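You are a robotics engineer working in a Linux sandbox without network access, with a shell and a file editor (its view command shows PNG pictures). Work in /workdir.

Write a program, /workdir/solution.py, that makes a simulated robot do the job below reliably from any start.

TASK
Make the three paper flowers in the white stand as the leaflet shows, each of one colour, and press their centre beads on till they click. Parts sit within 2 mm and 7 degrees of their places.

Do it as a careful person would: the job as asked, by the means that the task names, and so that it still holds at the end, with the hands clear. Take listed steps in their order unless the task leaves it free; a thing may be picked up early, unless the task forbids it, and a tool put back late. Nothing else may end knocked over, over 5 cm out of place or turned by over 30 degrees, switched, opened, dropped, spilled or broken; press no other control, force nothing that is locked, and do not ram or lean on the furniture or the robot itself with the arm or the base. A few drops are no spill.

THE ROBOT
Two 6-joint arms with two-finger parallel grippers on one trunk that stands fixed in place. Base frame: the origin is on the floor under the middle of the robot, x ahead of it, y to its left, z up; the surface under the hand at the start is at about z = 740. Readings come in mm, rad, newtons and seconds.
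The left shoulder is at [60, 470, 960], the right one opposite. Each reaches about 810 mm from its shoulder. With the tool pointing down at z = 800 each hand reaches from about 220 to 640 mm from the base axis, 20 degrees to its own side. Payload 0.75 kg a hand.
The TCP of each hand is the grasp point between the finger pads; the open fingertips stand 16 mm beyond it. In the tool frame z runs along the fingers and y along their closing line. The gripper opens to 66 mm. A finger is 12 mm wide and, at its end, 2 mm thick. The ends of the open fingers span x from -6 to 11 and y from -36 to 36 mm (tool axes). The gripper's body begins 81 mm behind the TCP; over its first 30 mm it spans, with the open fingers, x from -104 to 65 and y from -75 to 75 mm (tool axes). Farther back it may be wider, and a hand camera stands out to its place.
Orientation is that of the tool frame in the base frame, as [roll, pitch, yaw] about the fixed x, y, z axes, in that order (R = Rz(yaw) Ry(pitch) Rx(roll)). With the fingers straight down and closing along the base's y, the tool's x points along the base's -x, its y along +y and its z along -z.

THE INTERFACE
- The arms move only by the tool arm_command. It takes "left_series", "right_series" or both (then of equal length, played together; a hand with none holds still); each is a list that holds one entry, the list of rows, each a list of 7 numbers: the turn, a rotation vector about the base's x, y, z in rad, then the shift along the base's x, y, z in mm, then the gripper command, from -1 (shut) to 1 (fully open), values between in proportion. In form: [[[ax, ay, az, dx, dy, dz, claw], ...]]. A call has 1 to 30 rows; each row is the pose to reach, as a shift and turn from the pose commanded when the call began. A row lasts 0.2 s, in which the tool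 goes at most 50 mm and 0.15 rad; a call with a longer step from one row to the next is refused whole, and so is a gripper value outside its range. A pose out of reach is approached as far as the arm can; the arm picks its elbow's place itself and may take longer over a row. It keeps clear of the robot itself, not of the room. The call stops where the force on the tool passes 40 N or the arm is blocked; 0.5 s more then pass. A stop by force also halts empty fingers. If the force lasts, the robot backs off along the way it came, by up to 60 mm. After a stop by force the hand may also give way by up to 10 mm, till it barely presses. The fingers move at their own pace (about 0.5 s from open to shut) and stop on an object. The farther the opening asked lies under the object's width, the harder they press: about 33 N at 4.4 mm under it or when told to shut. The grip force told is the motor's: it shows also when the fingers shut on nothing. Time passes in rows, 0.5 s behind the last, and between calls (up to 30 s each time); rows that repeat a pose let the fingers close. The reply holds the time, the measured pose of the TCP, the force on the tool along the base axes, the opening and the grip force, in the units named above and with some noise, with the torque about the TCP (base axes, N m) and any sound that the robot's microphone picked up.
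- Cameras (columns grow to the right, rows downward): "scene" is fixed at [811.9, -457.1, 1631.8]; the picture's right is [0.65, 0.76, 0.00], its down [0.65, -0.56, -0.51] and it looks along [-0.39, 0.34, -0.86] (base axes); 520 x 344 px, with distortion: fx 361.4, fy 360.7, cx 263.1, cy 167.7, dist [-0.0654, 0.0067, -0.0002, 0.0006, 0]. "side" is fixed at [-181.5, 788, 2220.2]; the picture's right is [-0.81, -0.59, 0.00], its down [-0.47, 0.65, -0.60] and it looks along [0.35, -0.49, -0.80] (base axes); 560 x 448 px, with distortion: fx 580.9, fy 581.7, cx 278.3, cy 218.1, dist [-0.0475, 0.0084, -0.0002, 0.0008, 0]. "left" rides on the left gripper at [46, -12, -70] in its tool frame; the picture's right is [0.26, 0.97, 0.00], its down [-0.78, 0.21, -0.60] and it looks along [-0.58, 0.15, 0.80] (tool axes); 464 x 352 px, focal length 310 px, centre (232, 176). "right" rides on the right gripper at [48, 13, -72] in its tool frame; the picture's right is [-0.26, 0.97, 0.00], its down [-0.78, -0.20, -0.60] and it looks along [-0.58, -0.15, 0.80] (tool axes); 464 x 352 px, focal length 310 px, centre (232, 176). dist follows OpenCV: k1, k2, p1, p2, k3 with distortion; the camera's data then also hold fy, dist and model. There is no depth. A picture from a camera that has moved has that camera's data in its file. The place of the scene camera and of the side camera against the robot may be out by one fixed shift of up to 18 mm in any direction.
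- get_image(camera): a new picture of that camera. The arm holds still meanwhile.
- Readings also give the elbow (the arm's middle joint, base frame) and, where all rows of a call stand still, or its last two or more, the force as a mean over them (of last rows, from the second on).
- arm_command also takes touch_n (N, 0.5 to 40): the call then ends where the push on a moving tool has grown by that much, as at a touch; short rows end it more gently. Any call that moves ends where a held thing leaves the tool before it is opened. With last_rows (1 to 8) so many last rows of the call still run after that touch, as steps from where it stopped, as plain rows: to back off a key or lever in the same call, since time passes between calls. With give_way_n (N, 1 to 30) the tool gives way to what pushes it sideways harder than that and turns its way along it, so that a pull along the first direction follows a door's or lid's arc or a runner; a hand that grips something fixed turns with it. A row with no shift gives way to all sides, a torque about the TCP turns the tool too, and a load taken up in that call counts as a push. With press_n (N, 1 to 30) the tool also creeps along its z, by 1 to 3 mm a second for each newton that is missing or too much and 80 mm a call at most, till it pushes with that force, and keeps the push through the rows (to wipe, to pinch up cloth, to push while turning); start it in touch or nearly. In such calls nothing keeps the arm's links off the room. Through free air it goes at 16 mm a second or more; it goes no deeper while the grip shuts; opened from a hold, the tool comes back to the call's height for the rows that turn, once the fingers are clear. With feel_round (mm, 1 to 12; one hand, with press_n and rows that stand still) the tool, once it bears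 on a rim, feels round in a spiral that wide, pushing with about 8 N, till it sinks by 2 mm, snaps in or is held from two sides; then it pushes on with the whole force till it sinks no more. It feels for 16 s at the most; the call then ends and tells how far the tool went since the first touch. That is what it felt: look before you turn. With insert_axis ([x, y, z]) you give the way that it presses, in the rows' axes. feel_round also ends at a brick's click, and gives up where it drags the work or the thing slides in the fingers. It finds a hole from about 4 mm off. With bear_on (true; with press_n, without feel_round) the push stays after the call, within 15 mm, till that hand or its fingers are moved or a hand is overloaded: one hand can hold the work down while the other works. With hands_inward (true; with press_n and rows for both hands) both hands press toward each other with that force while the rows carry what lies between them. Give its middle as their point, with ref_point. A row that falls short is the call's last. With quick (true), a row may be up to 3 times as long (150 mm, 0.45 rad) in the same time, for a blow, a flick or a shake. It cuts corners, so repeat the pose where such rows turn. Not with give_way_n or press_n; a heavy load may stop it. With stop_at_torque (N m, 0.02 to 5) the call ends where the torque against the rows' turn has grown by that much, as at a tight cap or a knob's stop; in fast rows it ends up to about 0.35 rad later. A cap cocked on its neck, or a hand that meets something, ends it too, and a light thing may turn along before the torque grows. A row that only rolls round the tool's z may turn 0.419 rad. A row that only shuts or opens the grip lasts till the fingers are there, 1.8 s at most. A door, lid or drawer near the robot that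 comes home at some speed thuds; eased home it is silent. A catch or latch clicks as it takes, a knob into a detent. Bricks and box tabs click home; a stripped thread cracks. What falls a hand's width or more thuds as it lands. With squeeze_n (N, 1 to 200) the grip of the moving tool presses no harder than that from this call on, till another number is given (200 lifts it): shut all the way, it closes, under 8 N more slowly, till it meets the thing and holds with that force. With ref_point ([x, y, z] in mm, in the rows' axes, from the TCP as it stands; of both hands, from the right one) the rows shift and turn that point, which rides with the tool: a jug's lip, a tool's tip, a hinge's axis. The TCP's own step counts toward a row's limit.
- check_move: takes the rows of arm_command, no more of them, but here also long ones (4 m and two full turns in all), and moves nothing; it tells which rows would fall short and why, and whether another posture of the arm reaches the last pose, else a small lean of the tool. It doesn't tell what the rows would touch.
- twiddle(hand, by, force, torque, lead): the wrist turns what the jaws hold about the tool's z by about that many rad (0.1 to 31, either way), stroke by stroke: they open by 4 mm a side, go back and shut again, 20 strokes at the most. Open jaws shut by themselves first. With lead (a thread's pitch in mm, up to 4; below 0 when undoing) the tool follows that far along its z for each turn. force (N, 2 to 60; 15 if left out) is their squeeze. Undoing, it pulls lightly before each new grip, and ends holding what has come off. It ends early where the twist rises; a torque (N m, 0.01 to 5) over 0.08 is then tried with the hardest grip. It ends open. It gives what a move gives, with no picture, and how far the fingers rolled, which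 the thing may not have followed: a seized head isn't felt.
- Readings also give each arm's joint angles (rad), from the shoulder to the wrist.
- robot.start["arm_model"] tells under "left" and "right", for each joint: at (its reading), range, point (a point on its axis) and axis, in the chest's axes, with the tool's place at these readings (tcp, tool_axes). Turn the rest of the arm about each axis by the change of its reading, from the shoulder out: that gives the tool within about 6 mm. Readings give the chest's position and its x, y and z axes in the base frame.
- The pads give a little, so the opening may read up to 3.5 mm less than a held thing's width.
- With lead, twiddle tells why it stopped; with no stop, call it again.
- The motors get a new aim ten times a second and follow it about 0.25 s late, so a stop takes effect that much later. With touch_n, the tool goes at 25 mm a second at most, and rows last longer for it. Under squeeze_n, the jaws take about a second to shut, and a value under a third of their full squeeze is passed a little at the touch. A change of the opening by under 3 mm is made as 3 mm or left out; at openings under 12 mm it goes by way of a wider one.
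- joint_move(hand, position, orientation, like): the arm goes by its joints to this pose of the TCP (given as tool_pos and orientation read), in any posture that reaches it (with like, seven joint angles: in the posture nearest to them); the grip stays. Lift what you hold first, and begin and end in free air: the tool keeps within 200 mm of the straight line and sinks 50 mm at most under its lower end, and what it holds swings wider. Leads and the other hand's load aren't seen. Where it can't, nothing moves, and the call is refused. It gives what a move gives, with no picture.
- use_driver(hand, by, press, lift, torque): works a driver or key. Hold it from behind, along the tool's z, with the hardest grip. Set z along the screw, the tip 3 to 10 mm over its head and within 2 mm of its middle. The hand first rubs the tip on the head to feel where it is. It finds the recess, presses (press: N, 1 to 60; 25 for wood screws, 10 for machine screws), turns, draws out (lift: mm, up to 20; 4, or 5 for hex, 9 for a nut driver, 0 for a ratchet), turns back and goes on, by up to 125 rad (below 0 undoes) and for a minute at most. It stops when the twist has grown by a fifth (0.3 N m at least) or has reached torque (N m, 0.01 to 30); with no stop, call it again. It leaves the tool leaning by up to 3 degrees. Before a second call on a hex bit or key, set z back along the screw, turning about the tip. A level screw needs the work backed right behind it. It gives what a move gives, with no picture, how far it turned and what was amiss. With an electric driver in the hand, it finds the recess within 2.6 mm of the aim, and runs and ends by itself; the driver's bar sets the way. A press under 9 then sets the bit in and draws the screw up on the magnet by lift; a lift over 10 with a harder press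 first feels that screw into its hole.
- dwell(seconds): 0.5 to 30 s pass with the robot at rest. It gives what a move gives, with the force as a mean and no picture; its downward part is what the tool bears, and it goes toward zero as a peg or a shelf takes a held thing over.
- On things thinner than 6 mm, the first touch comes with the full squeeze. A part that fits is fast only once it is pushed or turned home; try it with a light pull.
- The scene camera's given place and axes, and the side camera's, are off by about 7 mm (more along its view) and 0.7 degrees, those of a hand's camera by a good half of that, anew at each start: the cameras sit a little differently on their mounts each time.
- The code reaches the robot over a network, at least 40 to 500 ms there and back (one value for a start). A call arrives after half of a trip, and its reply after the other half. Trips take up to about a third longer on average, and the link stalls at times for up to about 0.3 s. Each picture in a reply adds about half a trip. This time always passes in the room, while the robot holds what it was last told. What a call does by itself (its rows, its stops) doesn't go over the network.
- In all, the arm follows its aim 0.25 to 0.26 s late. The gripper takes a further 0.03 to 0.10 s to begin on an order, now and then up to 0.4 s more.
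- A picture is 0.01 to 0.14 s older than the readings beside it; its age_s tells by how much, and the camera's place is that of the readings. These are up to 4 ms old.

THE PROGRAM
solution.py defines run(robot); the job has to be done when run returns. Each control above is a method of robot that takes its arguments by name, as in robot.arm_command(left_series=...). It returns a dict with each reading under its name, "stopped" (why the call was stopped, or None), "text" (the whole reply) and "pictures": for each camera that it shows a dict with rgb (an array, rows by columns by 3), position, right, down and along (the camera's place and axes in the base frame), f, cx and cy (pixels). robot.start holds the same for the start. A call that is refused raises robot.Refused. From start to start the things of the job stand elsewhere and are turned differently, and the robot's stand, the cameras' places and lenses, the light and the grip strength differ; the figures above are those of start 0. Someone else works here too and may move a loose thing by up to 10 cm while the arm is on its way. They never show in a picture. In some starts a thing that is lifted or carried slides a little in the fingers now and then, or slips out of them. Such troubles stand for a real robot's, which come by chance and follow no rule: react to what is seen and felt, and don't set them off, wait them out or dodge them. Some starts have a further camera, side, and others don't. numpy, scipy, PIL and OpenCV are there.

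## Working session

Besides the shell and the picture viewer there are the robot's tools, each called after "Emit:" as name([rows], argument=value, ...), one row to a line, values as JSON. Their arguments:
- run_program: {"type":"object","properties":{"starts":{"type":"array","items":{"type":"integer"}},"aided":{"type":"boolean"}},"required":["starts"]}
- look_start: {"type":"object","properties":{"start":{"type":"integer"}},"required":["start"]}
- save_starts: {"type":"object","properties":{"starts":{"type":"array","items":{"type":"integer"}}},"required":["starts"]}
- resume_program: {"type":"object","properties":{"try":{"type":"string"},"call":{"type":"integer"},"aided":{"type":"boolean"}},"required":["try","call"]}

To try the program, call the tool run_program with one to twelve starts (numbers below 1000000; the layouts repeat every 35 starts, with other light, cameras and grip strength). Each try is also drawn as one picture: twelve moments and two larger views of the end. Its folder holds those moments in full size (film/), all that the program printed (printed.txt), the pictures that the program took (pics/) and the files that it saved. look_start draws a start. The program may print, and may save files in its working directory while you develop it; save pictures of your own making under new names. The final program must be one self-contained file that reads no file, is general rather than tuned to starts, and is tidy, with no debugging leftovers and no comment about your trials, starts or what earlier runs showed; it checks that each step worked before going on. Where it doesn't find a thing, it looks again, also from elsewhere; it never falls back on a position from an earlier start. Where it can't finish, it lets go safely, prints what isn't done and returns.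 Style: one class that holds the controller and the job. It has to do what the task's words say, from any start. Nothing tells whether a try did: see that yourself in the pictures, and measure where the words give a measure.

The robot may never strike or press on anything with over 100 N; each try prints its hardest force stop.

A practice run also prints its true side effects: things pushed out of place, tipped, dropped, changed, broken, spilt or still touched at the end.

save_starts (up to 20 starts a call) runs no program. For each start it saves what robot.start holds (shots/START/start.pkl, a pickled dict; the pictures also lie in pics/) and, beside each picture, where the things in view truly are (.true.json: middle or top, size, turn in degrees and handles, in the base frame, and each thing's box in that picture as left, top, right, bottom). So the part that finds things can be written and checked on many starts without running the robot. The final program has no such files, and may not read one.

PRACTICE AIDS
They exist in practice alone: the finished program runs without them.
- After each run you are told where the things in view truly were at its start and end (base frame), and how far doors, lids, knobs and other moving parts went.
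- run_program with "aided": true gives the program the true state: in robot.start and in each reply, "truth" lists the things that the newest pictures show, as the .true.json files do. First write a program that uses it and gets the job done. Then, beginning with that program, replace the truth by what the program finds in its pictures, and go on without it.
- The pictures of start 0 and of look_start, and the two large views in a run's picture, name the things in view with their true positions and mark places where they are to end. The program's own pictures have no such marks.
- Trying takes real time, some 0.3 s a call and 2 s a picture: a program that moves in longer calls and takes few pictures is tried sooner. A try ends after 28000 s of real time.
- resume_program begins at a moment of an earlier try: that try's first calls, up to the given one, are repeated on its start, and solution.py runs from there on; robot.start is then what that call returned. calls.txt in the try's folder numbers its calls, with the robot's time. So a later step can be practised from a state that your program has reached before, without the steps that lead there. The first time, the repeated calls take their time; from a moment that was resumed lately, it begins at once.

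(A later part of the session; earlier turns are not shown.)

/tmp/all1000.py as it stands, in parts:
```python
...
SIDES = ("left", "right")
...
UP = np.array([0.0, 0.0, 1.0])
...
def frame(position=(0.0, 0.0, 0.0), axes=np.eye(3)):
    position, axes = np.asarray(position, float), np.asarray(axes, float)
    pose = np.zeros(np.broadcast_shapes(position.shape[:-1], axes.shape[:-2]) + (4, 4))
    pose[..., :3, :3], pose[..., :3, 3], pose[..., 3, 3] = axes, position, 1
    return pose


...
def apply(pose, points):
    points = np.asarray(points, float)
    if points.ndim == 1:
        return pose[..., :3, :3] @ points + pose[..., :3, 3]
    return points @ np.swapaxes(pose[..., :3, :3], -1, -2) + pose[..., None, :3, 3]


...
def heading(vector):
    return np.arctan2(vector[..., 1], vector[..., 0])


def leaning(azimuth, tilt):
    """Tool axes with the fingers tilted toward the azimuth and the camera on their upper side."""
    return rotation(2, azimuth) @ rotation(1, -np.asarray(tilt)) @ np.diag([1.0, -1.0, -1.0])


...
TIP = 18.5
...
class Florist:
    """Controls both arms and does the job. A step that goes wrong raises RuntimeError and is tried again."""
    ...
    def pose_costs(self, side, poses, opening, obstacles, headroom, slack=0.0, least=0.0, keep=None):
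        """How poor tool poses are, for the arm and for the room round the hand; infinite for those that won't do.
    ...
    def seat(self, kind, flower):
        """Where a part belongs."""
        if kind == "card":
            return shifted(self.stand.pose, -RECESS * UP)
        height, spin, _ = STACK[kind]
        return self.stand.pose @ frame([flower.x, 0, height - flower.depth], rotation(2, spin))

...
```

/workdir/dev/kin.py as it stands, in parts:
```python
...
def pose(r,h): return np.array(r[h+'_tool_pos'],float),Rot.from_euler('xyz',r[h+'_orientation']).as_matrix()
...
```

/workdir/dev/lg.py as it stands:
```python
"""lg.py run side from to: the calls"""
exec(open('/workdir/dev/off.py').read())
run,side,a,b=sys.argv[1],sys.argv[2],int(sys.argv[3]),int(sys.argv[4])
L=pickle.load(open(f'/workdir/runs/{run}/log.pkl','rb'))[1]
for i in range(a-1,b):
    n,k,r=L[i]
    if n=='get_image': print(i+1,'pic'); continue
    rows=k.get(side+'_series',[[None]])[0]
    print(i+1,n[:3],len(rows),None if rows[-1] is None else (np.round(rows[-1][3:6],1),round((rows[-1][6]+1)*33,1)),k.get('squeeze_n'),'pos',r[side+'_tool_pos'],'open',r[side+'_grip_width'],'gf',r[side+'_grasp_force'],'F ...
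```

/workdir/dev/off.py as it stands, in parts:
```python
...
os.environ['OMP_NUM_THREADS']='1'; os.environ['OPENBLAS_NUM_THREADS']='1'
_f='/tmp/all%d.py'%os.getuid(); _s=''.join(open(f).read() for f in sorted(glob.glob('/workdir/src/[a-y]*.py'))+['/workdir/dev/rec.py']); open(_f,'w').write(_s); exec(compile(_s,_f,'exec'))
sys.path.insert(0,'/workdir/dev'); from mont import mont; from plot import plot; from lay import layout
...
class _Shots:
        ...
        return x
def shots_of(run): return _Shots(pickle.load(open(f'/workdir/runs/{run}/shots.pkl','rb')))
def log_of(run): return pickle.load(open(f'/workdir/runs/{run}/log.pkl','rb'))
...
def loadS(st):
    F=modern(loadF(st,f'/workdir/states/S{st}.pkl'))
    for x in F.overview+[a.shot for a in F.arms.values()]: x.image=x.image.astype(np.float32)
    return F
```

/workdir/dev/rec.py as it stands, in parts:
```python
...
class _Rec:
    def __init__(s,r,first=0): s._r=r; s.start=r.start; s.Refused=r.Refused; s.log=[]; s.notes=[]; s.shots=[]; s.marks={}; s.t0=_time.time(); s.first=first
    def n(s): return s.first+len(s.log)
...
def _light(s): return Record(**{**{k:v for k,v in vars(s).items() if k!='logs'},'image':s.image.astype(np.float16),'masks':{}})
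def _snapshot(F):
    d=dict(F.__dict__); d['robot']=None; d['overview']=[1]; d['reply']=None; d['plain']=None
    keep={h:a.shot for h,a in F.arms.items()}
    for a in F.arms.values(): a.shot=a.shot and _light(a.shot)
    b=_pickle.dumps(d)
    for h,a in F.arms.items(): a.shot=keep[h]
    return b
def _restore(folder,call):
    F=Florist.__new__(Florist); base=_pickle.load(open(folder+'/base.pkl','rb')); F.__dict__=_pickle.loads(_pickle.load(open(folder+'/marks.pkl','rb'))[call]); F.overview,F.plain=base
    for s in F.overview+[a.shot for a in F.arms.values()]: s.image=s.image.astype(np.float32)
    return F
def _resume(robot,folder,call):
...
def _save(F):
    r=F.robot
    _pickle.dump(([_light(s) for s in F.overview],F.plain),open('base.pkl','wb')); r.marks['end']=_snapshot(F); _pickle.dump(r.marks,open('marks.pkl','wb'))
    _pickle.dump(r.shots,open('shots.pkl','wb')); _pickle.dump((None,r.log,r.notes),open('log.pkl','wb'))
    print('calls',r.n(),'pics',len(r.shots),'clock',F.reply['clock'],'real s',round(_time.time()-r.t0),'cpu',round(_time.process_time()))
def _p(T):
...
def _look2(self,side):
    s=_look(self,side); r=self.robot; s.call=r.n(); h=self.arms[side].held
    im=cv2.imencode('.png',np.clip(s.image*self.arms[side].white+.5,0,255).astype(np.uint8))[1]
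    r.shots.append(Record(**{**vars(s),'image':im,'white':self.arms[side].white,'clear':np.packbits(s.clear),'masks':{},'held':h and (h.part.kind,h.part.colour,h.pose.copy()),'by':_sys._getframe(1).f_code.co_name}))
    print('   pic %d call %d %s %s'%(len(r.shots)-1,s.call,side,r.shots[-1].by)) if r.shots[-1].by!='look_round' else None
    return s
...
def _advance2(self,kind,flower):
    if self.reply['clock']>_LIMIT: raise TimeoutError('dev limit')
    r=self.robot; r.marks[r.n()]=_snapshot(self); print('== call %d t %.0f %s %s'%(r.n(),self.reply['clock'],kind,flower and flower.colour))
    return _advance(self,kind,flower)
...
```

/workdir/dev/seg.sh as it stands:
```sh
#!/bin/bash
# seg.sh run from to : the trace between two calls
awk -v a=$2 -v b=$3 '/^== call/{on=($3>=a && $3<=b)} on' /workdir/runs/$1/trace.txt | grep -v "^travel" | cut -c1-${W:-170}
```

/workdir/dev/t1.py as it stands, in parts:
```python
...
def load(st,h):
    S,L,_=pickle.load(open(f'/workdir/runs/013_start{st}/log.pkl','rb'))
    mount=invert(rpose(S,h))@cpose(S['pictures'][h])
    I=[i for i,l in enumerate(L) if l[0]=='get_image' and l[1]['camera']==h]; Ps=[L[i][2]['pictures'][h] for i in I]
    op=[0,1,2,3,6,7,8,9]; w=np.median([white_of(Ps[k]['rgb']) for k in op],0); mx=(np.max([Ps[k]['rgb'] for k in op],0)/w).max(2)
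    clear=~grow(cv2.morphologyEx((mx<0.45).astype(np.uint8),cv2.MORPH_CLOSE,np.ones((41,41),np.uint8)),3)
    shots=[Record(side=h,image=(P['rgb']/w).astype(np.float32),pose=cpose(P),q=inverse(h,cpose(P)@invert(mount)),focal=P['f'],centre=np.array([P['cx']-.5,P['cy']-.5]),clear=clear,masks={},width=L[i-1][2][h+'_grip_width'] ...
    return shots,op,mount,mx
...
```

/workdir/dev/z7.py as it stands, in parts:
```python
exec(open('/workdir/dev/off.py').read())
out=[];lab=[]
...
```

View /workdir/runs/031_start46/film.png

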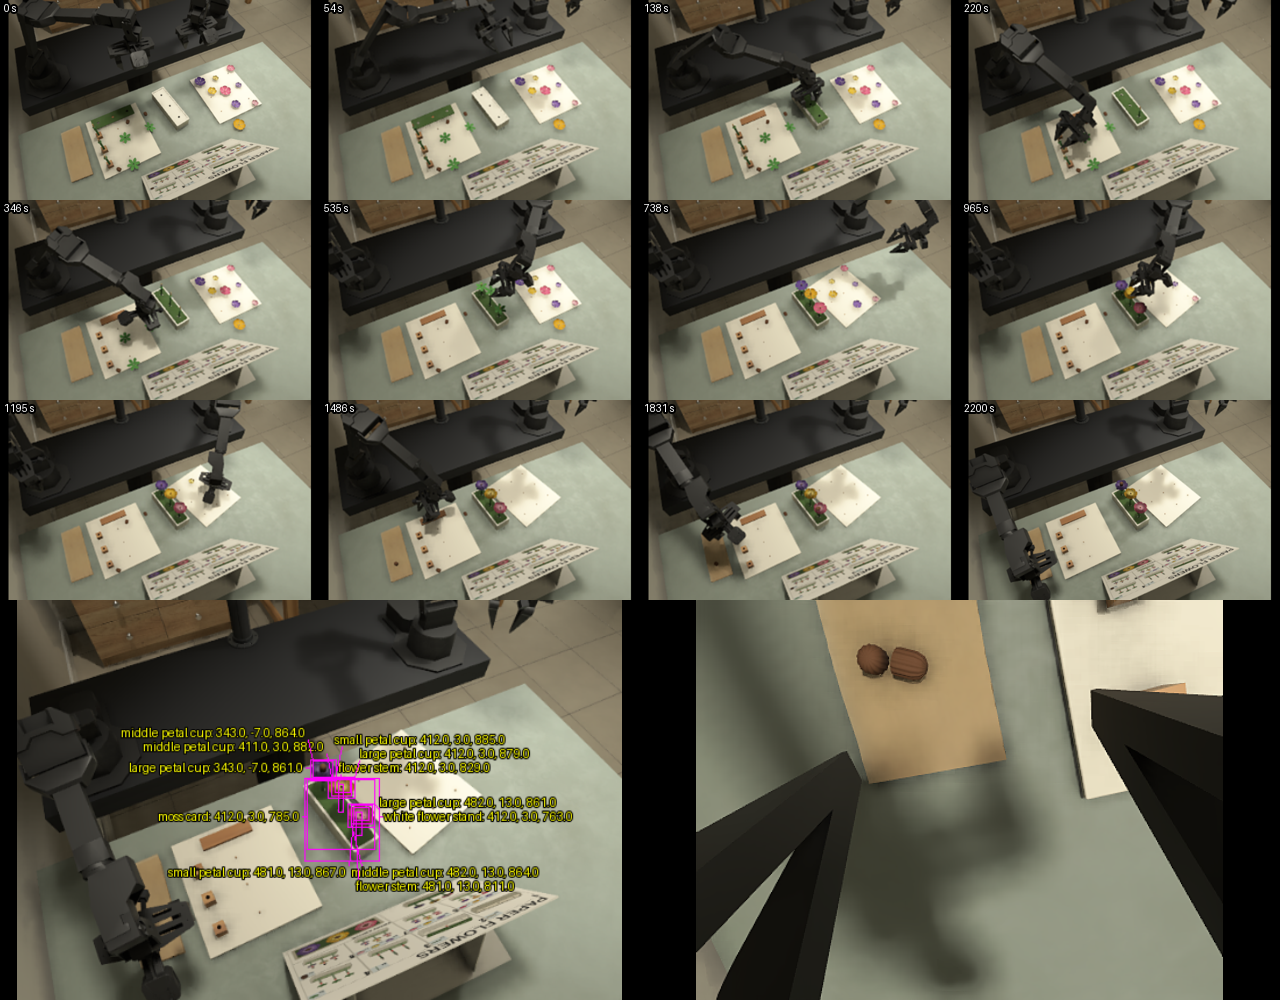

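```bash
cd /workdir; python3 - <<'E'
s=open('dev/rec.py').read()
s=s.replace("""s.log=[]; s.notes=[]; s.shots=[]; s.marks={}; s.t0""","""s.log=[]; s.notes=[]; s.pics=0; s.shots=open('shots.seq','wb'); s.marks=open('marks.seq','wb'); s.t0""")
s=s.replace("""    for a in F.arms.values(): a.shot=a.shot and _light(a.shot)
""","""    for a in F.arms.values(): a.shot=a.shot and Record(**{**{k:v for k,v in vars(a.shot).items() if k!='logs'},'image':np.zeros((1,1,3)),'masks':{},'clear':np.packbits(a.shot.clear)})
""")
s=s.replace("""def _restore(folder,call):
    F=Florist.__new__(Florist); base=_pickle.load(open(folder+'/base.pkl','rb')); F.__dict__=_pickle.loads(_pickle.load(open(folder+'/marks.pkl','rb'))[call]); F.overview,F.plain=base
    for s in F.overview+[a.shot for a in F.arms.values()]: s.image=s.image.astype(np.float32)
""","""def _seq(path):
    f=open(path,'rb')
    while True:
        try: yield _pickle.load(f)
        except Exception: return
def _restore(folder,call):
    import os
    marks=dict(_seq(folder+'/marks.seq')) if os.path.exists(folder+'/marks.seq') else _pickle.load(open(folder+'/marks.pkl','rb'))
    F=Florist.__new__(Florist); base=_pickle.load(open(folder+'/base.pkl','rb')); F.__dict__=_pickle.loads(marks[call]); F.overview=base[0]
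    F.plain=base[1] if F.plain is None else F.plain.astype(np.float32)
    for s in F.overview+[a.shot for a in F.arms.values()]:
        s.image=s.image.astype(np.float32)
        if s.clear.ndim==1: s.clear=np.unpackbits(s.clear).reshape(352,464)>0; s.image=np.zeros((352,464,3),np.float32)
""")
s=s.replace("d['plain']=None","d['plain']=None if F.plain is None else F.plain.astype(np.uint8)")
s=s.replace("""r.marks['end']=_snapshot(F); _pickle.dump(r.marks,open('marks.pkl','wb'))
    _pickle.dump(r.shots,open('shots.pkl','wb')); _pickle""","""_pickle.dump(('end',_snapshot(F)),r.marks); r.marks.close(); r.shots.close()
    _pickle""")
s=s.replace("'pics',len(r.shots)","'pics',r.pics")
s=s.replace("""    r.shots.append(Record(**{**vars(s),""","""    by=_sys._getframe(1).f_code.co_name; r.pics+=1
    _pickle.dump(Record(**{**vars(s),""").replace("""'by':_sys._getframe(1).f_code.co_name}))
    print('   pic %d call %d %s %s'%(len(r.shots)-1,s.call,side,r.shots[-1].by)) if r.shots[-1].by!='look_round' else None""","""'by':by}),r.shots)
    print('   pic %d call %d %s %s'%(r.pics-1,s.call,side,by)) if by!='look_round' else None""")
s=s.replace("r.marks[r.n()]=_snapshot(self);","_pickle.dump((r.n(),_snapshot(self)),r.marks);")
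s=s.replace("round(_time.process_time()))","round(_time.process_time()),'MB',__import__('resource').getrusage(0).ru_maxrss//1024)")
open('dev/rec.py','w').write(s)
s=open('dev/off.py').read()
s=s.replace("def shots_of(run): return _Shots(pickle.load(open(f'/workdir/runs/{run}/shots.pkl','rb')))","def shots_of(run): return _Shots(list(_seq(f'/workdir/runs/{run}/shots.seq')) if os.path.exists(f'/workdir/runs/{run}/shots.seq') else pickle.load(open(f'/workdir/runs/{run}/shots.pkl','rb')))")
open('dev/off.py','w').write(s)
E
cat > dev/u1.py <<'E'
exec(open('/workdir/dev/off.py').read())
for st in range(35):
    if not os.path.exists(f'/workdir/states/S{st}.pkl'): continue
    F=loadS(st); out=[]
    for f in F.flowers:
        top=apply(F.seat('bead',f),18.5*UP)
        for tilt in range(0,60,5):
            poses=frame(top,leaning(np.arange(24)*np.pi/12,np.radians(tilt)))@frame([-3.6,0,-TIP])
            c=min(F.pose_costs(s,poses,8,F.fixtures,30).min() for s in SIDES)
            if c<1.5: break
        out.append(tilt)
    print(st,F.stand.pose[:2,3].round(),np.degrees(heading(F.stand.pose[:,0])).round(),out)
E
python3 dev/u1.py; sed -n 275,431p src/c2_find.py
```

```text
0 [450. -34.] 93.0 [5, 0, 10]
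2 [380. -74.] 171.0 [0, 0, 0]
3 [484.   6.] 164.0 [0, 30, 20]
4 [472.  40.] 155.0 [0, 25, 10]
5 [484. -34.] 175.0 [0, 25, 15]
6 [432.  20.] 91.0 [0, 0, 5]
7 [420. -24.] 22.0 [20, 0, 5]
8 [500. -24.] 69.0 [20, 0, 20]
9 [430. -22.] 176.0 [0, 15, 5]
10 [484.  58.] 65.0 [0, 10, 10]
11 [406.   2.] 8.0 [15, 0, 5]
12 [436. -82.] 42.0 [15, 0, 0]
13 [478. -72.] 90.0 [15, 0, 5]
14 [466.  80.] 156.0 [0, 15, 0]
15 [490. -58.] 23.0 [25, 0, 10]
16 [420.  82.] 81.0 [0, 5, 0]
17 [472.  80.] 52.0 [0, 5, 0]
18 [496.  82.] 47.0 [5, 5, 5]
19 [358. -50.] 169.0 [0, 0, 0]
22 [506. -14.] 32.0 [30, 0, 20]
23 [480.  38.] 5.0 [20, 0, 10]
24 [502.   8.] 25.0 [25, 5, 20]
25 [322. -66.] 173.0 [0, 0, 0]
26 [430. 102.] 3.0 [0, 0, 0]
27 [466. -58.] 34.0 [20, 0, 5]
28 [452.  62.] 31.0 [5, 0, 0]
29 [460. -22.] 82.0 [5, 0, 10]
30 [442.   2.] 27.0 [15, 0, 10]
31 [416.   0.] 20.0 [15, 0, 10]
32 [476. -30.] 8.0 [25, 0, 10]
33 [464. 110.] 142.0 [0, 15, 0]
34 [476. 100.] 10.0 [10, 0, 0]


def logs_at(shot, points):
    """The logarithms of the colours that a picture shows at an array of points."""
    if "logs" not in vars(shot):
        shot.logs = np.log(blur(shot.image, 0.5) + 0.03)
    pixels = project(shot, points).astype(np.float32)
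    return cv2.remap(shot.logs, pixels[..., 0], pixels[..., 1], cv2.INTER_LINEAR, borderMode=cv2.BORDER_REPLICATE)


def in_clear(shot, points):
    return sample(shot.clear, project(shot, points))


def woodenness(logs):
    """How much logarithms of colours look like the pins' pale wood, from 0 to 1."""
    red, blue = logs[..., 0] - logs[..., 1], logs[..., 2] - logs[..., 1]
    strength, stray = 0.45 * red - 0.89 * blue, 0.82 * red + 0.58 * blue + 0.02
    return np.exp(-(stray / 0.13) ** 4) * np.clip(np.minimum(strength - 0.05, (0.66 - strength) * 0.6) / 0.09, 0, 1)


def greenness(logs):
    """How much logarithms of colours look like the card, a stem or a collar, from 0 to 1."""
    red, blue = logs[..., 0] - logs[..., 1], logs[..., 2] - logs[..., 1]
    strength, stray = -0.62 * red - 0.78 * blue, 0.78 * red - 0.62 * blue
    return np.exp(-(stray / (0.08 + 0.4 * np.abs(strength))) ** 4) * np.clip((strength - 0.1) / 0.25, 0, 1)


def search(score, guess, reach, step, axes=np.eye(3)):
    """The place with the best score within a reach, along each of three axes, of a guess; and that score."""
    for spans, stride in ((np.array(reach), step), (np.minimum(reach, 1.2 * step), step / 5)):
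        steps = np.meshgrid(*(np.arange(-count, count + 1) * stride for count in np.round(spans / stride)))
        places = guess + np.stack(steps, -1).reshape(-1, 3) @ axes.T
        scores = np.concatenate([score(part[:, None]) for part in np.array_split(places, len(places) // 9000 + 1)])
        guess = places[np.argmax(scores)]
    return guess, scores.max()


def find_hole(shot, guess, reach):
    """The middle of a countersunk hole of the bare stand within reach of a guess, at the guess's height, or None."""
    def rim(places, radius, sunk):
        inner, outer = (places + ring(radius + step, -sunk, count=32) for step in (-0.35, 0.35))
        return (np.tanh((logs_at(shot, outer) - logs_at(shot, inner)).mean(-1) / 0.15) * in_clear(shot, outer)).mean(1)

    place, score = search(lambda places: rim(places, 4.1, 0.9) + 0.7 * rim(places, 5.15, 0), guess, (reach, reach, 0), 0.4)
    print('hole score', score.round(2))  # DEBUG
    return place if score > 0.5 else None


def find_card_hole(shot, guess, reach, least=0.5):
    """The middle of a hole of the stand under the card, within reach of a guess and at its height, or None."""
    way = guess - shot.pose[:3, 3]
    walled = np.clip(ring(RECESS, 0, count=32) @ way / -way[2] - 0.2, 0, 1)

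    def rim(places):
        rims = [places + ring(radius, height, count=32) for height in (RECESS, 0) for radius in (5.2, 6.1)]
        within, card, floor, wall = (logs_at(shot, points) for points in rims)
        upper = np.tanh(length(card - within) / 0.7) + np.maximum(greenness(card) - greenness(within), 0)
        lower = np.tanh((floor - wall).mean(-1) / 0.7)
        return ((upper * greenness(card) + walled * lower) * in_clear(shot, rims[1])).mean(1)

    place, score = search(rim, guess, (reach, reach, 0), 0.4)
    print('card hole score', score.round(2))  # DEBUG
    if score < least:
        return None
    bore = find_hole(shot, place, 0.4)
    return place if bore is None else bore


def find_pin(shot, guess, reach):
    """The middle of a pin's top within reach of a guess, at the guess's height, or None."""
    far = ring(1, 0, count=32) @ unit((guess - shot.pose[:3, 3]) * [1, 1, 0])

    def wooden_end(places):
        tops = [logs_at(shot, places + ring(radius, 0, count=12)) for radius in (0.8, 1.7)]
        glare = np.clip(tops[0].min(-1) / 0.1 + 0.5, 0, 1)
        inside = np.maximum(woodenness(tops[0]), glare).mean(1) * woodenness(tops[1]).mean(1)
        rim = places + ring(3.6, -1, count=32)
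        around = logs_at(shot, rim)
        beyond = np.maximum(woodenness(around) * np.clip((around[..., 0] - around[..., 1]) / 0.07, 0, 1), ~in_clear(shot, rim))
        return np.sqrt(inside) - 0.7 * beyond[:, far > 0.75].mean(1) - 0.5 * beyond[:, far > -0.3].mean(1)

    def edge(places):
        inner, outer = (logs_at(shot, places + ring(radius, -0.8, count=32)) for radius in (2.1, 2.9))
        return np.tanh(length(outer - inner) / 0.35) @ np.clip(1.5 + 3 * far, 0.1, 1)

    place, score = search(wooden_end, guess, (reach, reach, 0), 0.4)
    print('pin score', score.round(2))  # DEBUG
    return search(edge, place, (0.75, 0.75, 0), 0.25)[0] if score > 0.55 else None


def find_pin_under(shot, pose, hub, guess):
    """The likeliest place of a pin's top, near a guess and at its height, by what the hole of a part over it shows."""
    eye, steps = shot.pose[:3, 3], np.arange(-2.4, 2.5, 0.3)
    grid, seen_from = box_corners(steps, steps, [0]), apply(invert(pose), eye)
    upper = grid + (seen_from - grid) * hub / seen_from[2]
    spots = apply(pose, grid[np.maximum(length(grid), length(upper[:, :2])) < 2.45])
    if len(spots) < 40:
        return guess
    logs = logs_at(shot, spots[None])[0]
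    tints = logs[:, ::2] - logs[:, 1:2]
    evidence = woodenness(logs) - np.clip((length(tints - [0.15, -0.27]) - 0.2) / 0.12, 0, 1)
    slants = (spots - eye)[:, :2] / (eye - spots)[:, 2:]
    shifts = box_corners(*[np.arange(-5, 5.1, 0.2)] * 2, [0])
    offsets = (guess + shifts)[:, None, :2] - spots[:, :2] - slants * (spots[:, 2:] - guess[2] + 0.7)
    depths = np.clip((offsets * slants).sum(-1) / (length(slants) ** 2 + 1e-6), 0, 10)
    top, side = (np.clip(5.5 - 2 * length(gaps), 0, 1) for gaps in (offsets, offsets - depths[..., None] * slants))
    likelihood = 0.1 * (0.4 * top + 0.6 * side) @ evidence - length(shifts) ** 2 / 4
    weights = np.exp(likelihood - likelihood.max())
    print('through', len(spots), evidence.mean().round(2), (weights @ shifts / weights.sum()).round(1))  # DEBUG
    return guess + weights @ shifts / weights.sum() if (evidence > 0.5).mean() > 0.06 else guess


def find_spin(shot, kind, guess):
    """The pose of an upright cup or collar, near a guess, by the six slits round its hub; and how plain they are."""
    shape, angles = SHAPES[kind], np.radians(np.arange(360))
    radii = np.linspace(7.8, 6.5 + 0.42 * (shape.radius - 6.5), 5)[:, None]
    disc = np.dstack([radii * np.cos(angles), radii * np.sin(angles), np.interp(radii, *shape.profile) + 0 * angles])
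    width = np.round(np.degrees(1.7 / radii[:, 0])).astype(int)
    best = 0.0, guess
    for shift in box_corners(*[np.linspace(-1.8, 1.8, 7)] * 2, [0]):
        points = apply(shifted(guess, shift), disc)
        logs, odd = logs_at(shot, points), 0.0
        for row, apart, clear in zip(logs, width, in_clear(shot, points)):
            before, after = (row - np.roll(row, sign * apart, 0) for sign in (1, -1))
            odd = odd + np.tanh(np.sqrt(np.maximum((before * after).sum(1), 0)) / 0.5) * clear / len(radii)
        comb = np.sort(odd.reshape(6, 60), 0)[1:].mean(0)
        crest = np.maximum(comb - 0.6 * comb.max(), 0)
        if comb.max() - np.median(comb) > best[0]:
            spin = np.angle(-crest @ np.exp(6j * angles[:60])) / 6
            best = comb.max() - np.median(comb), shifted(guess, shift) @ frame(axes=rotation(2, spin))
    return best[::-1]


def find_petals(shot, kind, colour, seat):
    """The pose of the uppermost part on a pin, near its seat; None unless it is of that kind.

    One that is turned as the part under it would be has to show its rim too.
    """
    shape, (pose, plainness) = SHAPES[kind], find_spin(shot, kind, seat)
    ways = rotation(2, np.add.outer(np.arange(6) * SIXTH, [-0.12, 0, 0.12]).ravel())[..., 0]
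    points = apply(pose, np.multiply.outer(shape.radius + np.arange(-2.4, 2.5, 0.4), ways) + shape.height * UP)
    logs, clear = logs_at(shot, points), in_clear(shot, points).all(0)
    rim = (clear.sum() > 3 and np.median(length(logs[3:] - logs[:-3]).max(0)[clear]) > 0.21
           and sample(colour_mask(shot, colour), project(shot, points[0, clear])).mean() > 0.5)
    print('petals', kind, colour, 'spin %.1f' % np.degrees(turn_between(seat, pose)[2]), 'plain %.2f' % plainness, rim)  # DEBUG
    return pose if plainness > 0.36 and (rim or abs(turn_between(seat, pose)[2]) < 0.2) else None


def find_bloom(shot, colour, seat):
    """The pose of a flower's large cup, near its seat, by the flower's outline; or None."""
    view = without(shot, apply(seat, rings((8.5, 9), (8.5, 28))))
    pose, miss = fit(SHAPES["large"], [colour], seat, [view], (4, 12, 0.03, 0.2), (5, 2.5, 0, 0))
    print('bloom', colour, (pose - seat)[:3, 3].round(1), 'spin %.1f' % np.degrees(turn_between(seat, pose)[2]), 'miss %.2f' % miss)  # DEBUG
    return pose if miss < 0.25 else None
```

```bash
cd /workdir; for r in runs/031_start*; do grep -B22 "missed the pin" $r/trace.txt | grep -v "^travel\|pic \|score" | cut -c1-130 | tail -n 400 | awk -v r=$r '{a[NR]=$0} /missed the pin/{print "--",r; for(i=NR-12;i<=NR;i++) if (a[i] !~ /lowered (7|2|0) /) print a[i]}'; done | head -150
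```

```text
-- runs/031_start41
load large moved [-0.2 -0.2 -0. ] turn [ 0.  -0.   0.1] miss 0.030 shown 0.92 54.7
== call 348 t 724 large yellow
load large moved [ 0.   0.1 -0. ] turn [0. 0. 0.] miss 0.011 shown 0.92 54.7
sight [1. 1. 0.]
  lowered 4 [-0.  -0.3  0.2]
through 183 0.88 [-0.4 -1.2  0. ]
  lowered -2 [ 2.  -1.1  2.6]
  lowered -4.5 [ 2.  -1.1  3.2]
load large moved [0.1 1.  1.8] turn [ 5.1  0.7 -0.4] miss 0.017 shown 0.91 54.7
Trouble: the large cup missed the pin.
-- runs/031_start42
load small moved [-0.6 -0.2  0. ] turn [-0.   0.  -0.9] miss 0.062 shown 0.91 30.4
== call 524 t 872 small pink
load small moved [-0. -0.  0.] turn [-0.   0.  -0.2] miss 0.036 shown 0.91 30.4
sight [ 1.4 -0.6  0. ]
  lowered 4 [-0.1 -0.  -0.2]
through 181 0.95 [-1.1 -0.1  0. ]
  lowered -2 [ 1.3 -0.7  2.5]
  lowered -4.5 [ 1.6 -1.1  3.2]
load hidden
Trouble: the small cup missed the pin.
-- runs/031_start42
shut bead right 14.2 miss [0.1 0.1 0.9] [387.6, -140.0, 762.4] tilt 30.0 az 150 yaw 150.1
load bead moved [-0.2  0.1  0. ] turn [0. 0. 0.] miss 0.005 shown 0.82 14.2
== call 650 t 1075 bead pink
load bead moved [-0.  0.  0.] turn [-0.  0.  0.] miss 0.010 shown 0.81 14.2
sight [0.1 1.5 0. ]
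  lowered 4 [ 0.3 -0.4  1.1]
  lowered -2 [1.1 0.9 2.6]
  lowered -4.5 [2.3 2.4 3.3]
load bead moved [-0.   0.1  0. ] turn [ 0.  0. -0.] miss 0.005 shown 0.80 13.9
Trouble: the bead missed the pin.
-- runs/031_start44
load large moved [ 0.4 -0.1 -0. ] turn [-0.   0.  -0.6] miss 0.046 shown 0.92 54.7
== call 331 t 657 large yellow
load large moved [0.  0.1 0. ] turn [-0.  -0.  -0.3] miss 0.019 shown 0.92 54.7
sight [ 0.6 -0.2  0. ]
  lowered 4 [-0.4  0.5 -0.9]
through 188 -0.17 [-2.3  1.6  0. ]
  lowered -2 [ 0.4 -0.9  1.7]
  lowered -4.5 [ 0.4 -0.8  1.3]
load large moved [-2.1  1.7 -5.7] turn [ 6.4  7.7 -2.4] miss 0.011 shown 0.95 54.7
Trouble: the large cup missed the pin.
-- runs/031_start44
load middle moved [-0.1 -0.   0. ] turn [ 0.  -0.  -0.5] miss 0.015 shown 0.91 39.4
== call 450 t 879 middle yellow
load middle moved [-0.  0.  0.] turn [-0. -0. -0.] miss 0.015 shown 0.91 39.4
sight [-3.6  0.2  0. ]
  lowered 4 [0.2 0.  0.5]
through 190 0.95 [-0.3 -0.7  0. ]
  lowered -2 [ 1.5 -1.4  2.3]
  lowered -4.5 [ 2.2 -1.2  5. ]
load hidden
Trouble: the middle cup missed the pin.
-- runs/031_start45
load collar moved [-0.1  0.1 -0. ] turn [0.  0.  0.5] miss 0.012 shown 0.91 53.5
== call 269 t 510 collar yellow
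load collar moved [-0. -0.  0.] turn [0. 0. 0.] miss 0.016 shown 0.85 53.5
sight [-4.2 -1.5  0. ]
  lowered 4 [-0.2  0.4 -0.2]
through 155 -0.98 [ 0.8 -2.   0. ]
  lowered -2 [0.4 0.4 2.1]
  lowered -4.5 [0.6 0.9 4.9]
load collar moved [ 0. -0.  0.] turn [-0. -0.  0.] miss 0.012 shown 0.32 53.5
Trouble: the collar missed the pin.
-- runs/031_start45
Trouble: the collar missed the pin.
== call 289 t 552 collar yellow
load collar moved [-0.  0.  0.] turn [-0. -0. -0.] miss 0.016 shown 0.86 53.5
sight [-0.  0.  0.]
  lowered 4 [-0.9  0.1 -0.5]
through 155 -1.0 [ 1.5 -1.7  0. ]
  lowered -2 [0.7 1.3 2.2]
  lowered -4.5 [1.1 1.8 4.7]
load collar moved [ 0. -0. -0.] turn [-0. -0.  0.] miss 0.010 shown 0.33 53.5
Trouble: the collar missed the pin.
-- runs/031_start46
shut bead right 14.0 miss [-0.2 -0.3  0.6] [435.1, -280.7, 770.4] tilt 30.0 az -120 yaw -120.0
load bead moved [-0.1 -0.4  0. ] turn [ 0. -0. -0.] miss 0.107 shown 0.81 14.0
== call 1033 t 1979 bead pink
load bead moved [-0.1 -0.   0. ] turn [-0.  0.  0.] miss 0.008 shown 0.82 14.0
sight [ 0.5 -0.7  0. ]
  lowered 4 [ 0.  -0.2 -0.4]
  lowered -2 [1.3 1.4 2.6]
  lowered -4.5 [2.5 2.1 4.2]
load bead moved [-2.  -0.5  4.2] turn [-1.1 10.7  0.2] miss 0.026 shown 0.61 14.0
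Trouble: the bead missed the pin.
-- runs/031_start46
  lowered -2 [1.3 1.4 2.6]
  lowered -4.5 [2.5 2.1 4.2]
load bead moved [-2.  -0.5  4.2] turn [-1.1 10.7  0.2] miss 0.026 shown 0.61 14.0
Trouble: the bead missed the pin.
== call 1049 t 2008 bead pink
load bead moved [-0.1 -0.4  0. ] turn [-0. -0. -0.] miss 0.021 shown 0.80 14.0
sight [-2.1  0.3  0. ]
  lowered 4 [ 0.5 -0.4  1.7]
load bead moved [0.2 0.5 0. ] turn [-0.  0.  0.] miss 0.023 shown 0.62 14.0
Trouble: the bead missed the pin.
-- runs/031_start47
== call 790 t 1484 bead pink
load bead moved [-0.2  0.   0. ] turn [-0.  0.  0.] miss 0.006 shown 0.83 14.0
sight [ 0.1 -0.5  0. ]
load bead moved [0. 0. 0.] turn [-0.  0.  0.] miss 0.005 shown 0.83 14.0
sight [0.3 0.1 0. ]
  lowered 4 [-0.2 -0.3 -0.8]
  lowered -2 [1.3 0.7 2. ]
  lowered -4.5 [2.8 1.2 4.4]
load bead moved [ 0.1 -0.   0. ] turn [-0.  0. -0.] miss 0.012 shown 0.83 14.0
Trouble: the bead missed the pin.
-- runs/031_start47
shut bead right 14.0 miss [ 0.5 -0.1  0.5] [450.1, -332.6, 770.4] tilt 30.0 az 135 yaw 135.0
load bead moved [-1.   0.5  0. ] turn [ 0. -0.  0.] miss 0.011 shown 0.83 14.0
== call 964 t 1777 bead yellow
load bead moved [-0.1 -0.3  0. ] turn [-0. -0. -0.] miss 0.007 shown 0.82 14.0
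sight [0.4 0.8 0. ]
  lowered 4 [-0.6 -1.2 -1.6]
  lowered -2 [-0.6 -0.8  1.4]
  lowered -4.5 [1.1 0.8 3.9]
load bead moved [0.  0.3 0. ] turn [ 0. -0. -0.] miss 0.007 shown 0.83 14.0
Trouble: the bead missed the pin.
-- runs/031_start48
shut bead right 14.0 miss [-0.1  0.1 -0.9] [381.2, -166.9, 762.4] tilt 30.0 az -45 yaw -45.0
load bead moved [-0.  -0.3  0. ] turn [-0. -0.  0.] miss 0.036 shown 0.80 14.0
== call 639 t 1394 bead pink
load bead moved [-0.1 -0.   0. ] turn [0.  0.  0.2] miss 0.071 shown 0.80 14.0
sight [1.2 0.2 0. ]
  lowered 4 [ 0.4 -0.1  0.5]
  lowered -2 [ 0.7 -0.1  1.5]
  lowered -4.5 [0.4 0.5 4. ]
load bead moved [0. 0. 0.] turn [-0. -0.  0.] miss 0.077 shown 0.80 14.0
Trouble: the bead missed the pin.
-- runs/031_start49
shut bead left 14.1 miss [ 0.6 -0.7  0.9] [373.8, 1.1, 762.4] tilt 30.0 az 15 yaw 15.0
load bead moved [0.3 0.4 0. ] turn [-0.   0.  -0.1] miss 0.106 shown 0.81 14.1
== call 843 t 1630 bead yellow
load bead moved [-0.1  0.   0. ] turn [ 0. -0.  0.] miss 0.031 shown 0.81 14.1
sight [ 1.5 -1.6  0. ]
  lowered 4 [-0.3 -0.3  0.7]
  lowered -2 [ 1.9 -1.   2.9]
  lowered -4.5 [ 3.7 -1.7  5.5]
load bead moved [ 0.2 -0.   0. ] turn [ 0.  -0.  -0.1] miss 0.046 shown 0.81 14.1
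Trouble: the bead missed the pin.
-- runs/031_start49
load bead moved [ 0.2 -0.   0. ] turn [ 0.  -0.  -0.1] miss 0.046 shown 0.81 14.1
Trouble: the bead missed the pin.
== call 863 t 1670 bead yellow
load bead moved [-0.2 -0.1  0. ] turn [-0.  0. -0.] miss 0.037 shown 0.81 14.1
sight [-0.6 -0.4  0. ]
  lowered 4 [-0.3 -0.1 -0.1]
```

```bash
cd /workdir; grep -n "^== call\|Trouble\|^A \|stopped" runs/031_start42/trace.txt | sed -n '30,140p' | cut -d: -f2- | cut -c1-100 | paste -sd'|' | sed 's/== call//g' | fold -w 4000
```

```text
 371 t 631 large yellow| 372 t 631 middle pink|Trouble: the middle cup isn't where it was.| 376 t 641 middle pink| 385 t 654 middle pink| 409 t 693 middle pink| 410 t 693 middle purple| 421 t 715 middle purple| 445 t 750 middle purple| 446 t 750 middle yellow| 456 t 766 middle yellow|Trouble: the middle cup isn't on the pin.| 478 t 796 middle yellow| 501 t 828 middle yellow| 507 t 841 small pink|Trouble: the small cup isn't where it was.| 510 t 847 small pink| 514 t 850 small pink| 524 t 872 small pink|Trouble: the small cup missed the pin.| 544 t 906 small pink| 564 t 932 small pink| 565 t 932 small purple| 576 t 954 small purple| 601 t 993 small purple| 602 t 993 small yellow| 611 t 1010 small yellow| 636 t 1053 small yellow| 637 t 1053 bead pink| 642 t 1064 bead pink| 650 t 1075 bead pink|Trouble: the bead missed the pin.| 669 t 1104 bead pink| 689 t 1127 bead pink|  [709] stopped in row 9 (right hand): the held thing left the tool; the commanded pose is now the m|Trouble: the right arm stopped (stopped in row 9 (right hand): the held thing left the tool; the com| 715 t 1160 bead pink|  [734] stopped in row 1 (right hand): the held thing left the tool; the commanded pose is now the m|Trouble: the right arm stopped (stopped in row 1 (right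 hand): the held thing left the tool; the com| 735 t 1195 bead pink| 759 t 1227 bead pink| 760 t 1227 bead purple| 764 t 1233 bead purple| 773 t 1251 bead purple|  [774] stopped in row 17 (right hand): the held thing left the tool; the commanded pose is now the |Trouble: the right arm stopped (stopped in row 17 (right hand): the held thing left the tool; the co|A bead has left the hand.| 778 t 1261 bead purple| 789 t 1274 bead purple| 798 t 1295 bead purple| 804 t 1305 bead purple| 808 t 1312 bead purple| 818 t 1333 bead purple| 839 t 1376 bead purple| 863 t 1402 bead purple| 864 t 1402 bead yellow| 868 t 1408 bead yellow|Trouble: the fingers don't get round the bead.| 877 t 1445 bead yellow| 882 t 1456 bead yellow|  [888] stopped in row 5 (right hand): the force on the tool passed its limit at 42 N (the readings |Trouble: the right arm stopped (stopped in row 5 (right hand): the force on the tool passed its limi| 889 t 1474 bead yellow|  [895] stopped in row 5 (right hand): the force on the tool passed its limit at 43 N (the readings |Trouble: the right arm stopped (stopped in row 5 (right hand): the force on the tool passed its limi| 896 t 1485 bead yellow| 902 t 1496 bead yellow| 906 t 1499 bead yellow|  [911] stopped in row 5 (right hand): the force on the tool passed its limit at 45 N (the readings |Trouble: the right arm stopped (stopped in row 5 (right hand): the force on the tool passed its limi| 912 t 1511 bead yellow|  [918] stopped in row 5 (right hand): the force on the tool passed its limit at 44 N (the readings |Trouble: the right arm stopped (stopped in row 5 (right hand): the force on the tool passed its limi| 919 t 1522 bead yellow|  [925] stopped in row 5 (right hand): the force on the tool passed its limit at 44 N (the readings |Trouble: the right arm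 stopped (stopped in row 5 (right hand): the force on the tool passed its limi| 926 t 1534 bead yellow| 932 t 1544 bead yellow| 936 t 1547 bead yellow| 944 t 1561 bead yellow| 952 t 1576 bead yellow| 957 t 1586 bead yellow| 965 t 1597 bead yellow| 986 t 1631 bead yellow|Trouble: the bead isn't in its place.| 1001 t 1652 small yellow|Trouble: the small cup isn't in its place.| 1013 t 1668 middle yellow|Trouble: the middle cup isn't in its place.| 1026 t 1685 large yellow|Trouble: the large cup isn't in its place.| 1038 t 1700 collar yellow|Trouble: the collar isn't in its place.| 1050 t 1716 stem yellow| 1054 t 1722 collar yellow| 1071 t 1787 collar yellow|Trouble: a green collar isn't seen.| 1168 t 2020 collar yellow| 1220 t 2122 collar yellow|Trouble: the collar isn't where it was.| 1224 t 2134 collar yellow| 1226 t 2135 collar yellow|Trouble: the collar isn't where it was.| 1231 t 2151 collar yellow| 1239 t 2171 collar yell
ow|Trouble: the collar isn't where it was.| 1243 t 2186 collar yellow
```

View /workdir/runs/031_start42/film.png

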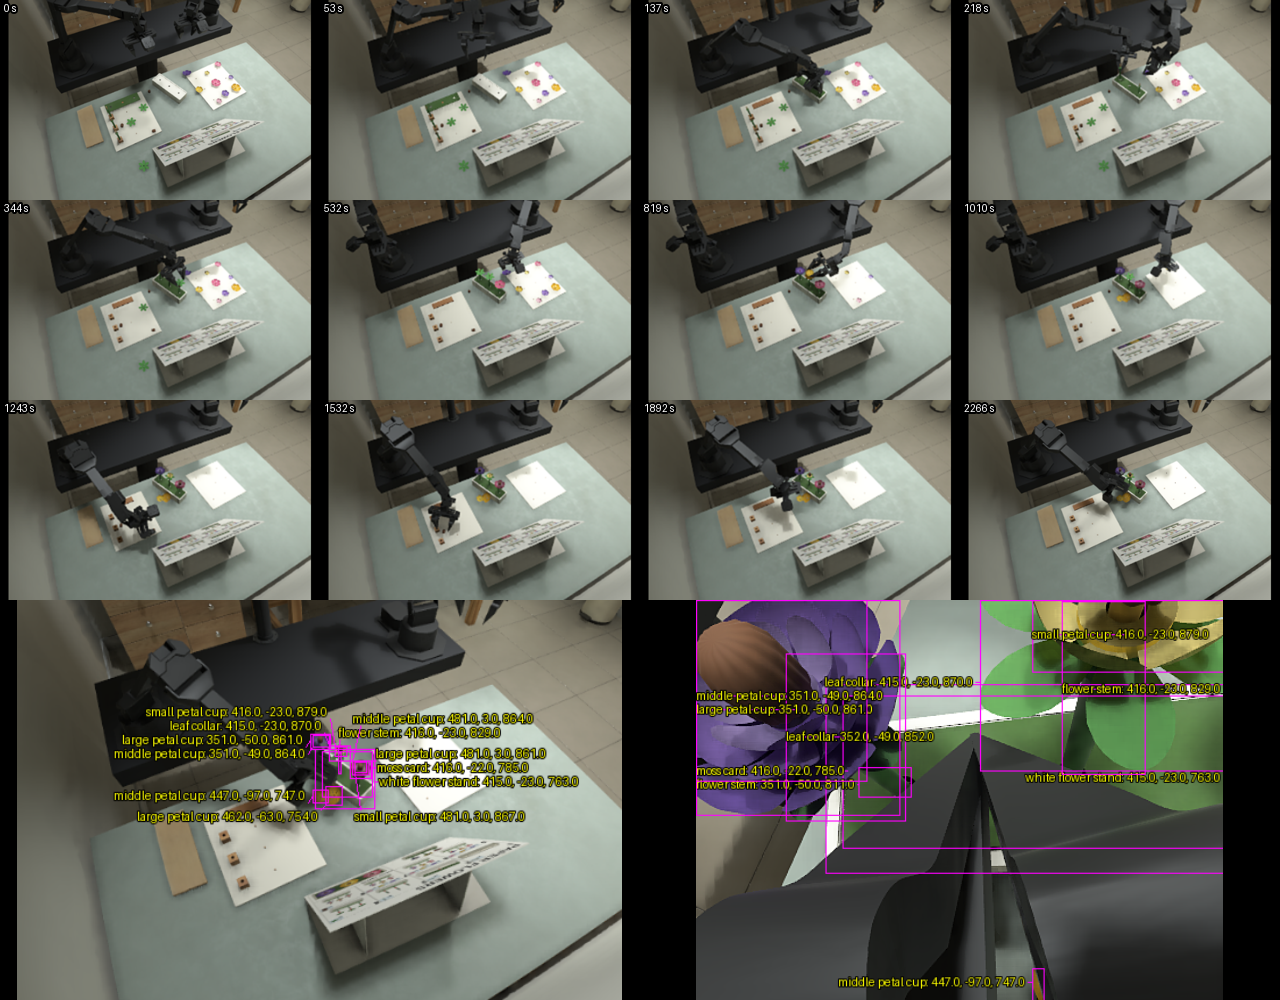

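```bash
cd /workdir; W=150 dev/seg.sh 031_start42 456 501 | grep -v "score"; echo ......; W=150 dev/seg.sh 031_start42 611 636 | grep -v "score\|lowered"; echo .....;  W=190 dev/seg.sh 031_start42 868 889 | grep -v "score\|lowered"
```

```text
== call 456 t 766 middle yellow
   pic 110 call 458 left peek
load middle moved [0.1 0.  0. ] turn [-0.  0.  0.] miss 0.044 shown 0.91 42.2
sight [5.8 0.4 0. ]
  lowered 7 [-0.1  0.1  0.3]
  lowered 4 [ 0.3 -0.3  0.3]
   pic 111 call 465 left over_pin
through 186 0.65 [-1.1  0.3  0. ]
  lowered 2 [-0.7 -0.8  0.5]
  lowered 0 [-0.3 -1.2  0.7]
  lowered -2 [-0.7 -0.9  1.5]
  lowered -4.5 [-0.3 -1.   1.6]
   pic 112 call 473 left went_in
load hidden
  lowered -6.4 [1.  0.2 0.3]
  lowered -8.2 [0.9 0.5 1.7]
   pic 113 call 476 left pin_shows
Trouble: the middle cup isn't on the pin.
== call 478 t 796 middle yellow
   pic 114 call 480 left peek
load middle moved [0.9 7.2 4.5] turn [35.9 -3.6 -0.9] miss 0.062 shown 0.89 41.9
sight [-1.3 -1.5  0. ]
   pic 115 call 482 left peek
load middle moved [-0.   0.2 -0. ] turn [ 0.  -0.   0.1] miss 0.024 shown 0.89 41.9
sight [-1.2  0.1  0. ]
  lowered 7 [0.5 0.1 1.1]
  lowered 4 [ 0.4 -0.   0.8]
   pic 116 call 489 left over_pin
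through 41 -1.0 [0.  0.1 0. ]
  lowered 2 [-0.2  0.3  0.2]
  lowered 0 [ 0.1  0.  -0.6]
  lowered -2 [ 0.4 -0.1 -0.5]
  lowered -4.5 [ 0.4 -0.5  0.2]
   pic 117 call 495 left went_in
load hidden
  lowered -6.4 [-0.3 -0.1 -0.9]
  lowered -8.2 [-0.8  0.3 -0.4]
   pic 118 call 498 left pin_shows
== call 501 t 828 middle yellow
   pic 119 call 502 left close_views
lean yellow None
   pic 120 call 504 left views_of
lean yellow None
   pic 121 call 507 left views_of
lean yellow [-1.6 -5.   0. ]
petals middle yellow spin -0.6 plain 0.57 False
......
== call 611 t 1010 small yellow
   pic 144 call 614 left peek
load small moved [0. 0. 0.] turn [ 0.  0. -0.] miss 0.057 shown 0.91 30.4
sight [2.3 4.9 0. ]
   pic 145 call 623 left over_pin
through 182 0.92 [-0.8 -0.1  0. ]
   pic 146 call 631 left went_in
load hidden
   pic 147 call 633 left pin_shows
== call 636 t 1053 small yellow
   pic 148 call 637 left close_views
lean yellow [ 0.4 -0.2  0. ]
petals small yellow spin 0.2 plain 0.79 True
.....
== call 868 t 1408 bead yellow
plan bead right cost 15.7 take 6.8 grasp 8 relay
   pic 194 call 870 right views_of
check bead [524.0, -360.7, 755.5] tilt 90.0 az 158 yaw 158.2 -> [524.2, -360.6, 755.5] tilt 90.0 az 158 yaw 158.2 0.001
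Trouble: the fingers don't get round the bead.
== call 877 t 1445 bead yellow
   pic 195 call 879 right views_of
   pic 196 call 882 right views_of
loose brown [ 526. -354.] 745.0 bead 0.006 [532.6, -355.7, 756.7] tilt 84.3 az 156 yaw 129.4
== call 882 t 1456 bead yellow
plan bead right cost 10.7 take 1.8 grasp 20 relay
   pic 197 call 885 right pick
check bead [532.6, -355.7, 755.5] tilt 90.0 az 156 yaw 155.9 -> [532.7, -356.0, 755.5] tilt 90.0 az 156 yaw 155.9 0.013
  [888] stops so far: 1, the hardest at 42 N
  [888] stopped in row 5 (right hand): the force on the tool passed its limit at 42 N (the readings are from after the stop); the commanded pose is now the measured one
Trouble: the right arm stopped (stopped in row 5 (right hand): the force on the tool passed its limit at 42 N (the readings are from after the stop); the commanded pose is now the measured o
  [889] stops so far: 1, the hardest at 42 N
== call 889 t 1474 bead yellow
plan bead right cost 10.8 take 1.9 grasp 20 relay
  [890] stops so far: 1, the hardest at 42 N
  [891] stops so far: 1, the hardest at 42 N
   pic 198 call 892 right pick
check bead [532.7, -356.0, 755.5] tilt 90.0 az 156 yaw 155.9 -> [533.5, -355.7, 755.5] tilt 90.0 az 156 yaw 155.9 0.013
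  [893] stops so far: 1, the hardest at 42 N
  [894] stops so far: 1, the hardest at 42 N
  [895] stops so far: 2, the hardest at 43 N
  [895] stopped in row 5 (right hand): the force on the tool passed its limit at 43 N (the readings are from after the stop); the commanded pose is now the measured one
Trouble: the right arm stopped (stopped in row 5 (right hand): the force on the tool passed its limit at 43 N (the readings are from after the stop); the commanded pose is now the measured o
  [896] stops so far: 2, the hardest at 43 N
```

```bash
cd /workdir; python3 dev/lg.py 031_start42 right 870 896 | cut -c1-200; cat dev/z7.py; python3 dev/z7.py "031_start42:110 031_start42:111 031_start42:112 031_start42:113 031_start42:114 031_start42:116 031_start42:118 031_start42:119 031_start42:121 031_start42:144 031_start42:194 031_start42:197" 4 0.8
```

```text
870 pic
871 arm 19 (array([  7.8, -21.3,  -0.8]), 66.0) None pos [511.1, -358.8, 812.8] open 66.0 gf 0.0 F [0.7, 1.4, 1.4]
872 arm 4 (array([  1.8,   3.6, -29.4]), 22.8) None pos [511.5, -360.9, 786.0] open 48.8 gf 3.4 F [-10.4, -1.1, 14.6]
873 arm 2 (array([ 3.5, -3.1,  0.5]), 22.8) None pos [511.1, -362.3, 785.9] open 45.5 gf 3.0 F [-13.2, -1.7, 14.7]
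874 arm 5 (array([ -4.6,   1.9, -17.1]), 22.8) None pos [516.6, -363.0, 786.4] open 39.9 gf 5.5 F [-19.2, -3.1, 32.4]
875 arm 5 (array([-0. ,  0.1, -0.7]), 22.8) None pos [516.6, -363.2, 786.5] open 39.6 gf 4.5 F [-14.9, -3.2, 28.5]
876 arm 5 (array([ 0. ,  0.3, -0.5]), 22.8) None pos [517.0, -363.1, 786.5] open 39.9 gf 5.9 F [-17.9, -3.6, 32.3]
877 arm 7 (array([ 9.3, -3.2, 64.6]), 22.8) None pos [515.2, -364.4, 816.9] open 22.1 gf 0.0 F [2.2, 1.6, -2.0]
878 arm 19 (array([-13.7,  20.6, -20. ]), 66.0) None pos [505.4, -344.5, 810.0] open 66.0 gf 0.0 F [-0.7, 0.1, 2.6]
879 pic
880 arm 21 (array([ 8.7, -6.5, 22. ]), 66.0) None pos [512.2, -347.7, 820.2] open 66.0 gf 0.1 F [4.6, 1.0, -1.8]
881 arm 5 (array([ -1.3,  -1.2, -22.3]), 66.0) None pos [513.2, -348.6, 808.6] open 66.0 gf 0.0 F [0.3, 0.4, 1.5]
882 pic
883 arm 21 (array([ 2.2, -3.5, 39.5]), 66.0) None pos [513.9, -355.5, 837.8] open 66.0 gf 0.0 F [6.0, 1.9, -1.9]
884 arm 14 (array([ -2.1,   3.2, -42.6]), 66.0) None pos [514.9, -351.5, 806.3] open 66.0 gf 0.0 F [0.6, -1.0, 2.3]
885 pic
886 arm 4 (array([  5.3,   1.5, -27.3]), 30.0) None pos [515.6, -352.6, 784.0] open 53.8 gf 5.0 F [-13.4, -2.3, 20.0]
887 arm 2 (array([-5.9, -1.8, -4.7]), 30.0) None pos [514.6, -354.2, 783.8] open 50.5 gf 3.2 F [-7.5, -1.7, 20.8]
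888 arm 5 (array([  3.2,  -0.9, -12.5]), 30.0) None pos [514.6, -354.3, 783.8] open 50.2 gf 2.6 F [-2.7, -0.3, 6.1]
889 arm 7 (array([-0.9, -0.8, 40.2]), 30.0) None pos [514.8, -353.3, 816.5] open 31.4 gf 0.0 F [3.8, 2.7, -3.5]
890 joi 1 None None pos [514.6, -354.4, 817.0] open 31.4 gf 0.1 F [3.0, 0.8, -2.3]
891 arm 3 (array([ -3.5,   0. , -22.3]), 66.0) None pos [514.2, -351.9, 803.5] open 66.0 gf 0.0 F [0.3, 0.2, 2.2]
892 pic
893 arm 4 (array([  3. ,   4.3, -28.6]), 30.0) None pos [514.9, -351.4, 783.1] open 57.8 gf 3.9 F [-13.8, -3.5, 19.6]
894 arm 2 (array([ 2.1, -3.3, -0.1]), 30.0) None pos [515.0, -351.4, 783.1] open 57.8 gf 3.7 F [-13.5, -1.2, 19.5]
895 arm 5 (array([ -1.6,   3.4, -15. ]), 30.0) None pos [515.5, -351.5, 783.4] open 57.1 gf 1.5 F [-1.2, -0.2, 4.5]
896 arm 7 (array([-0.6, -1.1, 40.6]), 30.0) None pos [513.3, -352.2, 815.9] open 32.3 gf 0.0 F [1.5, 0.6, -2.4]
exec(open('/workdir/dev/off.py').read())
out=[];lab=[]
for a in sys.argv[1].split():
    st,i=a.rsplit(':',1); s=shots_of(st)[int(i)]
    im=bgr(s)
    if len(sys.argv)>4 and s.held: outline(im,s,SHAPES[s.held[0]],s.tool@s.held[2])
    out.append(im); lab.append(a[-9:])
mont(out,"view/a.png",int(sys.argv[2]),float(sys.argv[3]),lab)
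```

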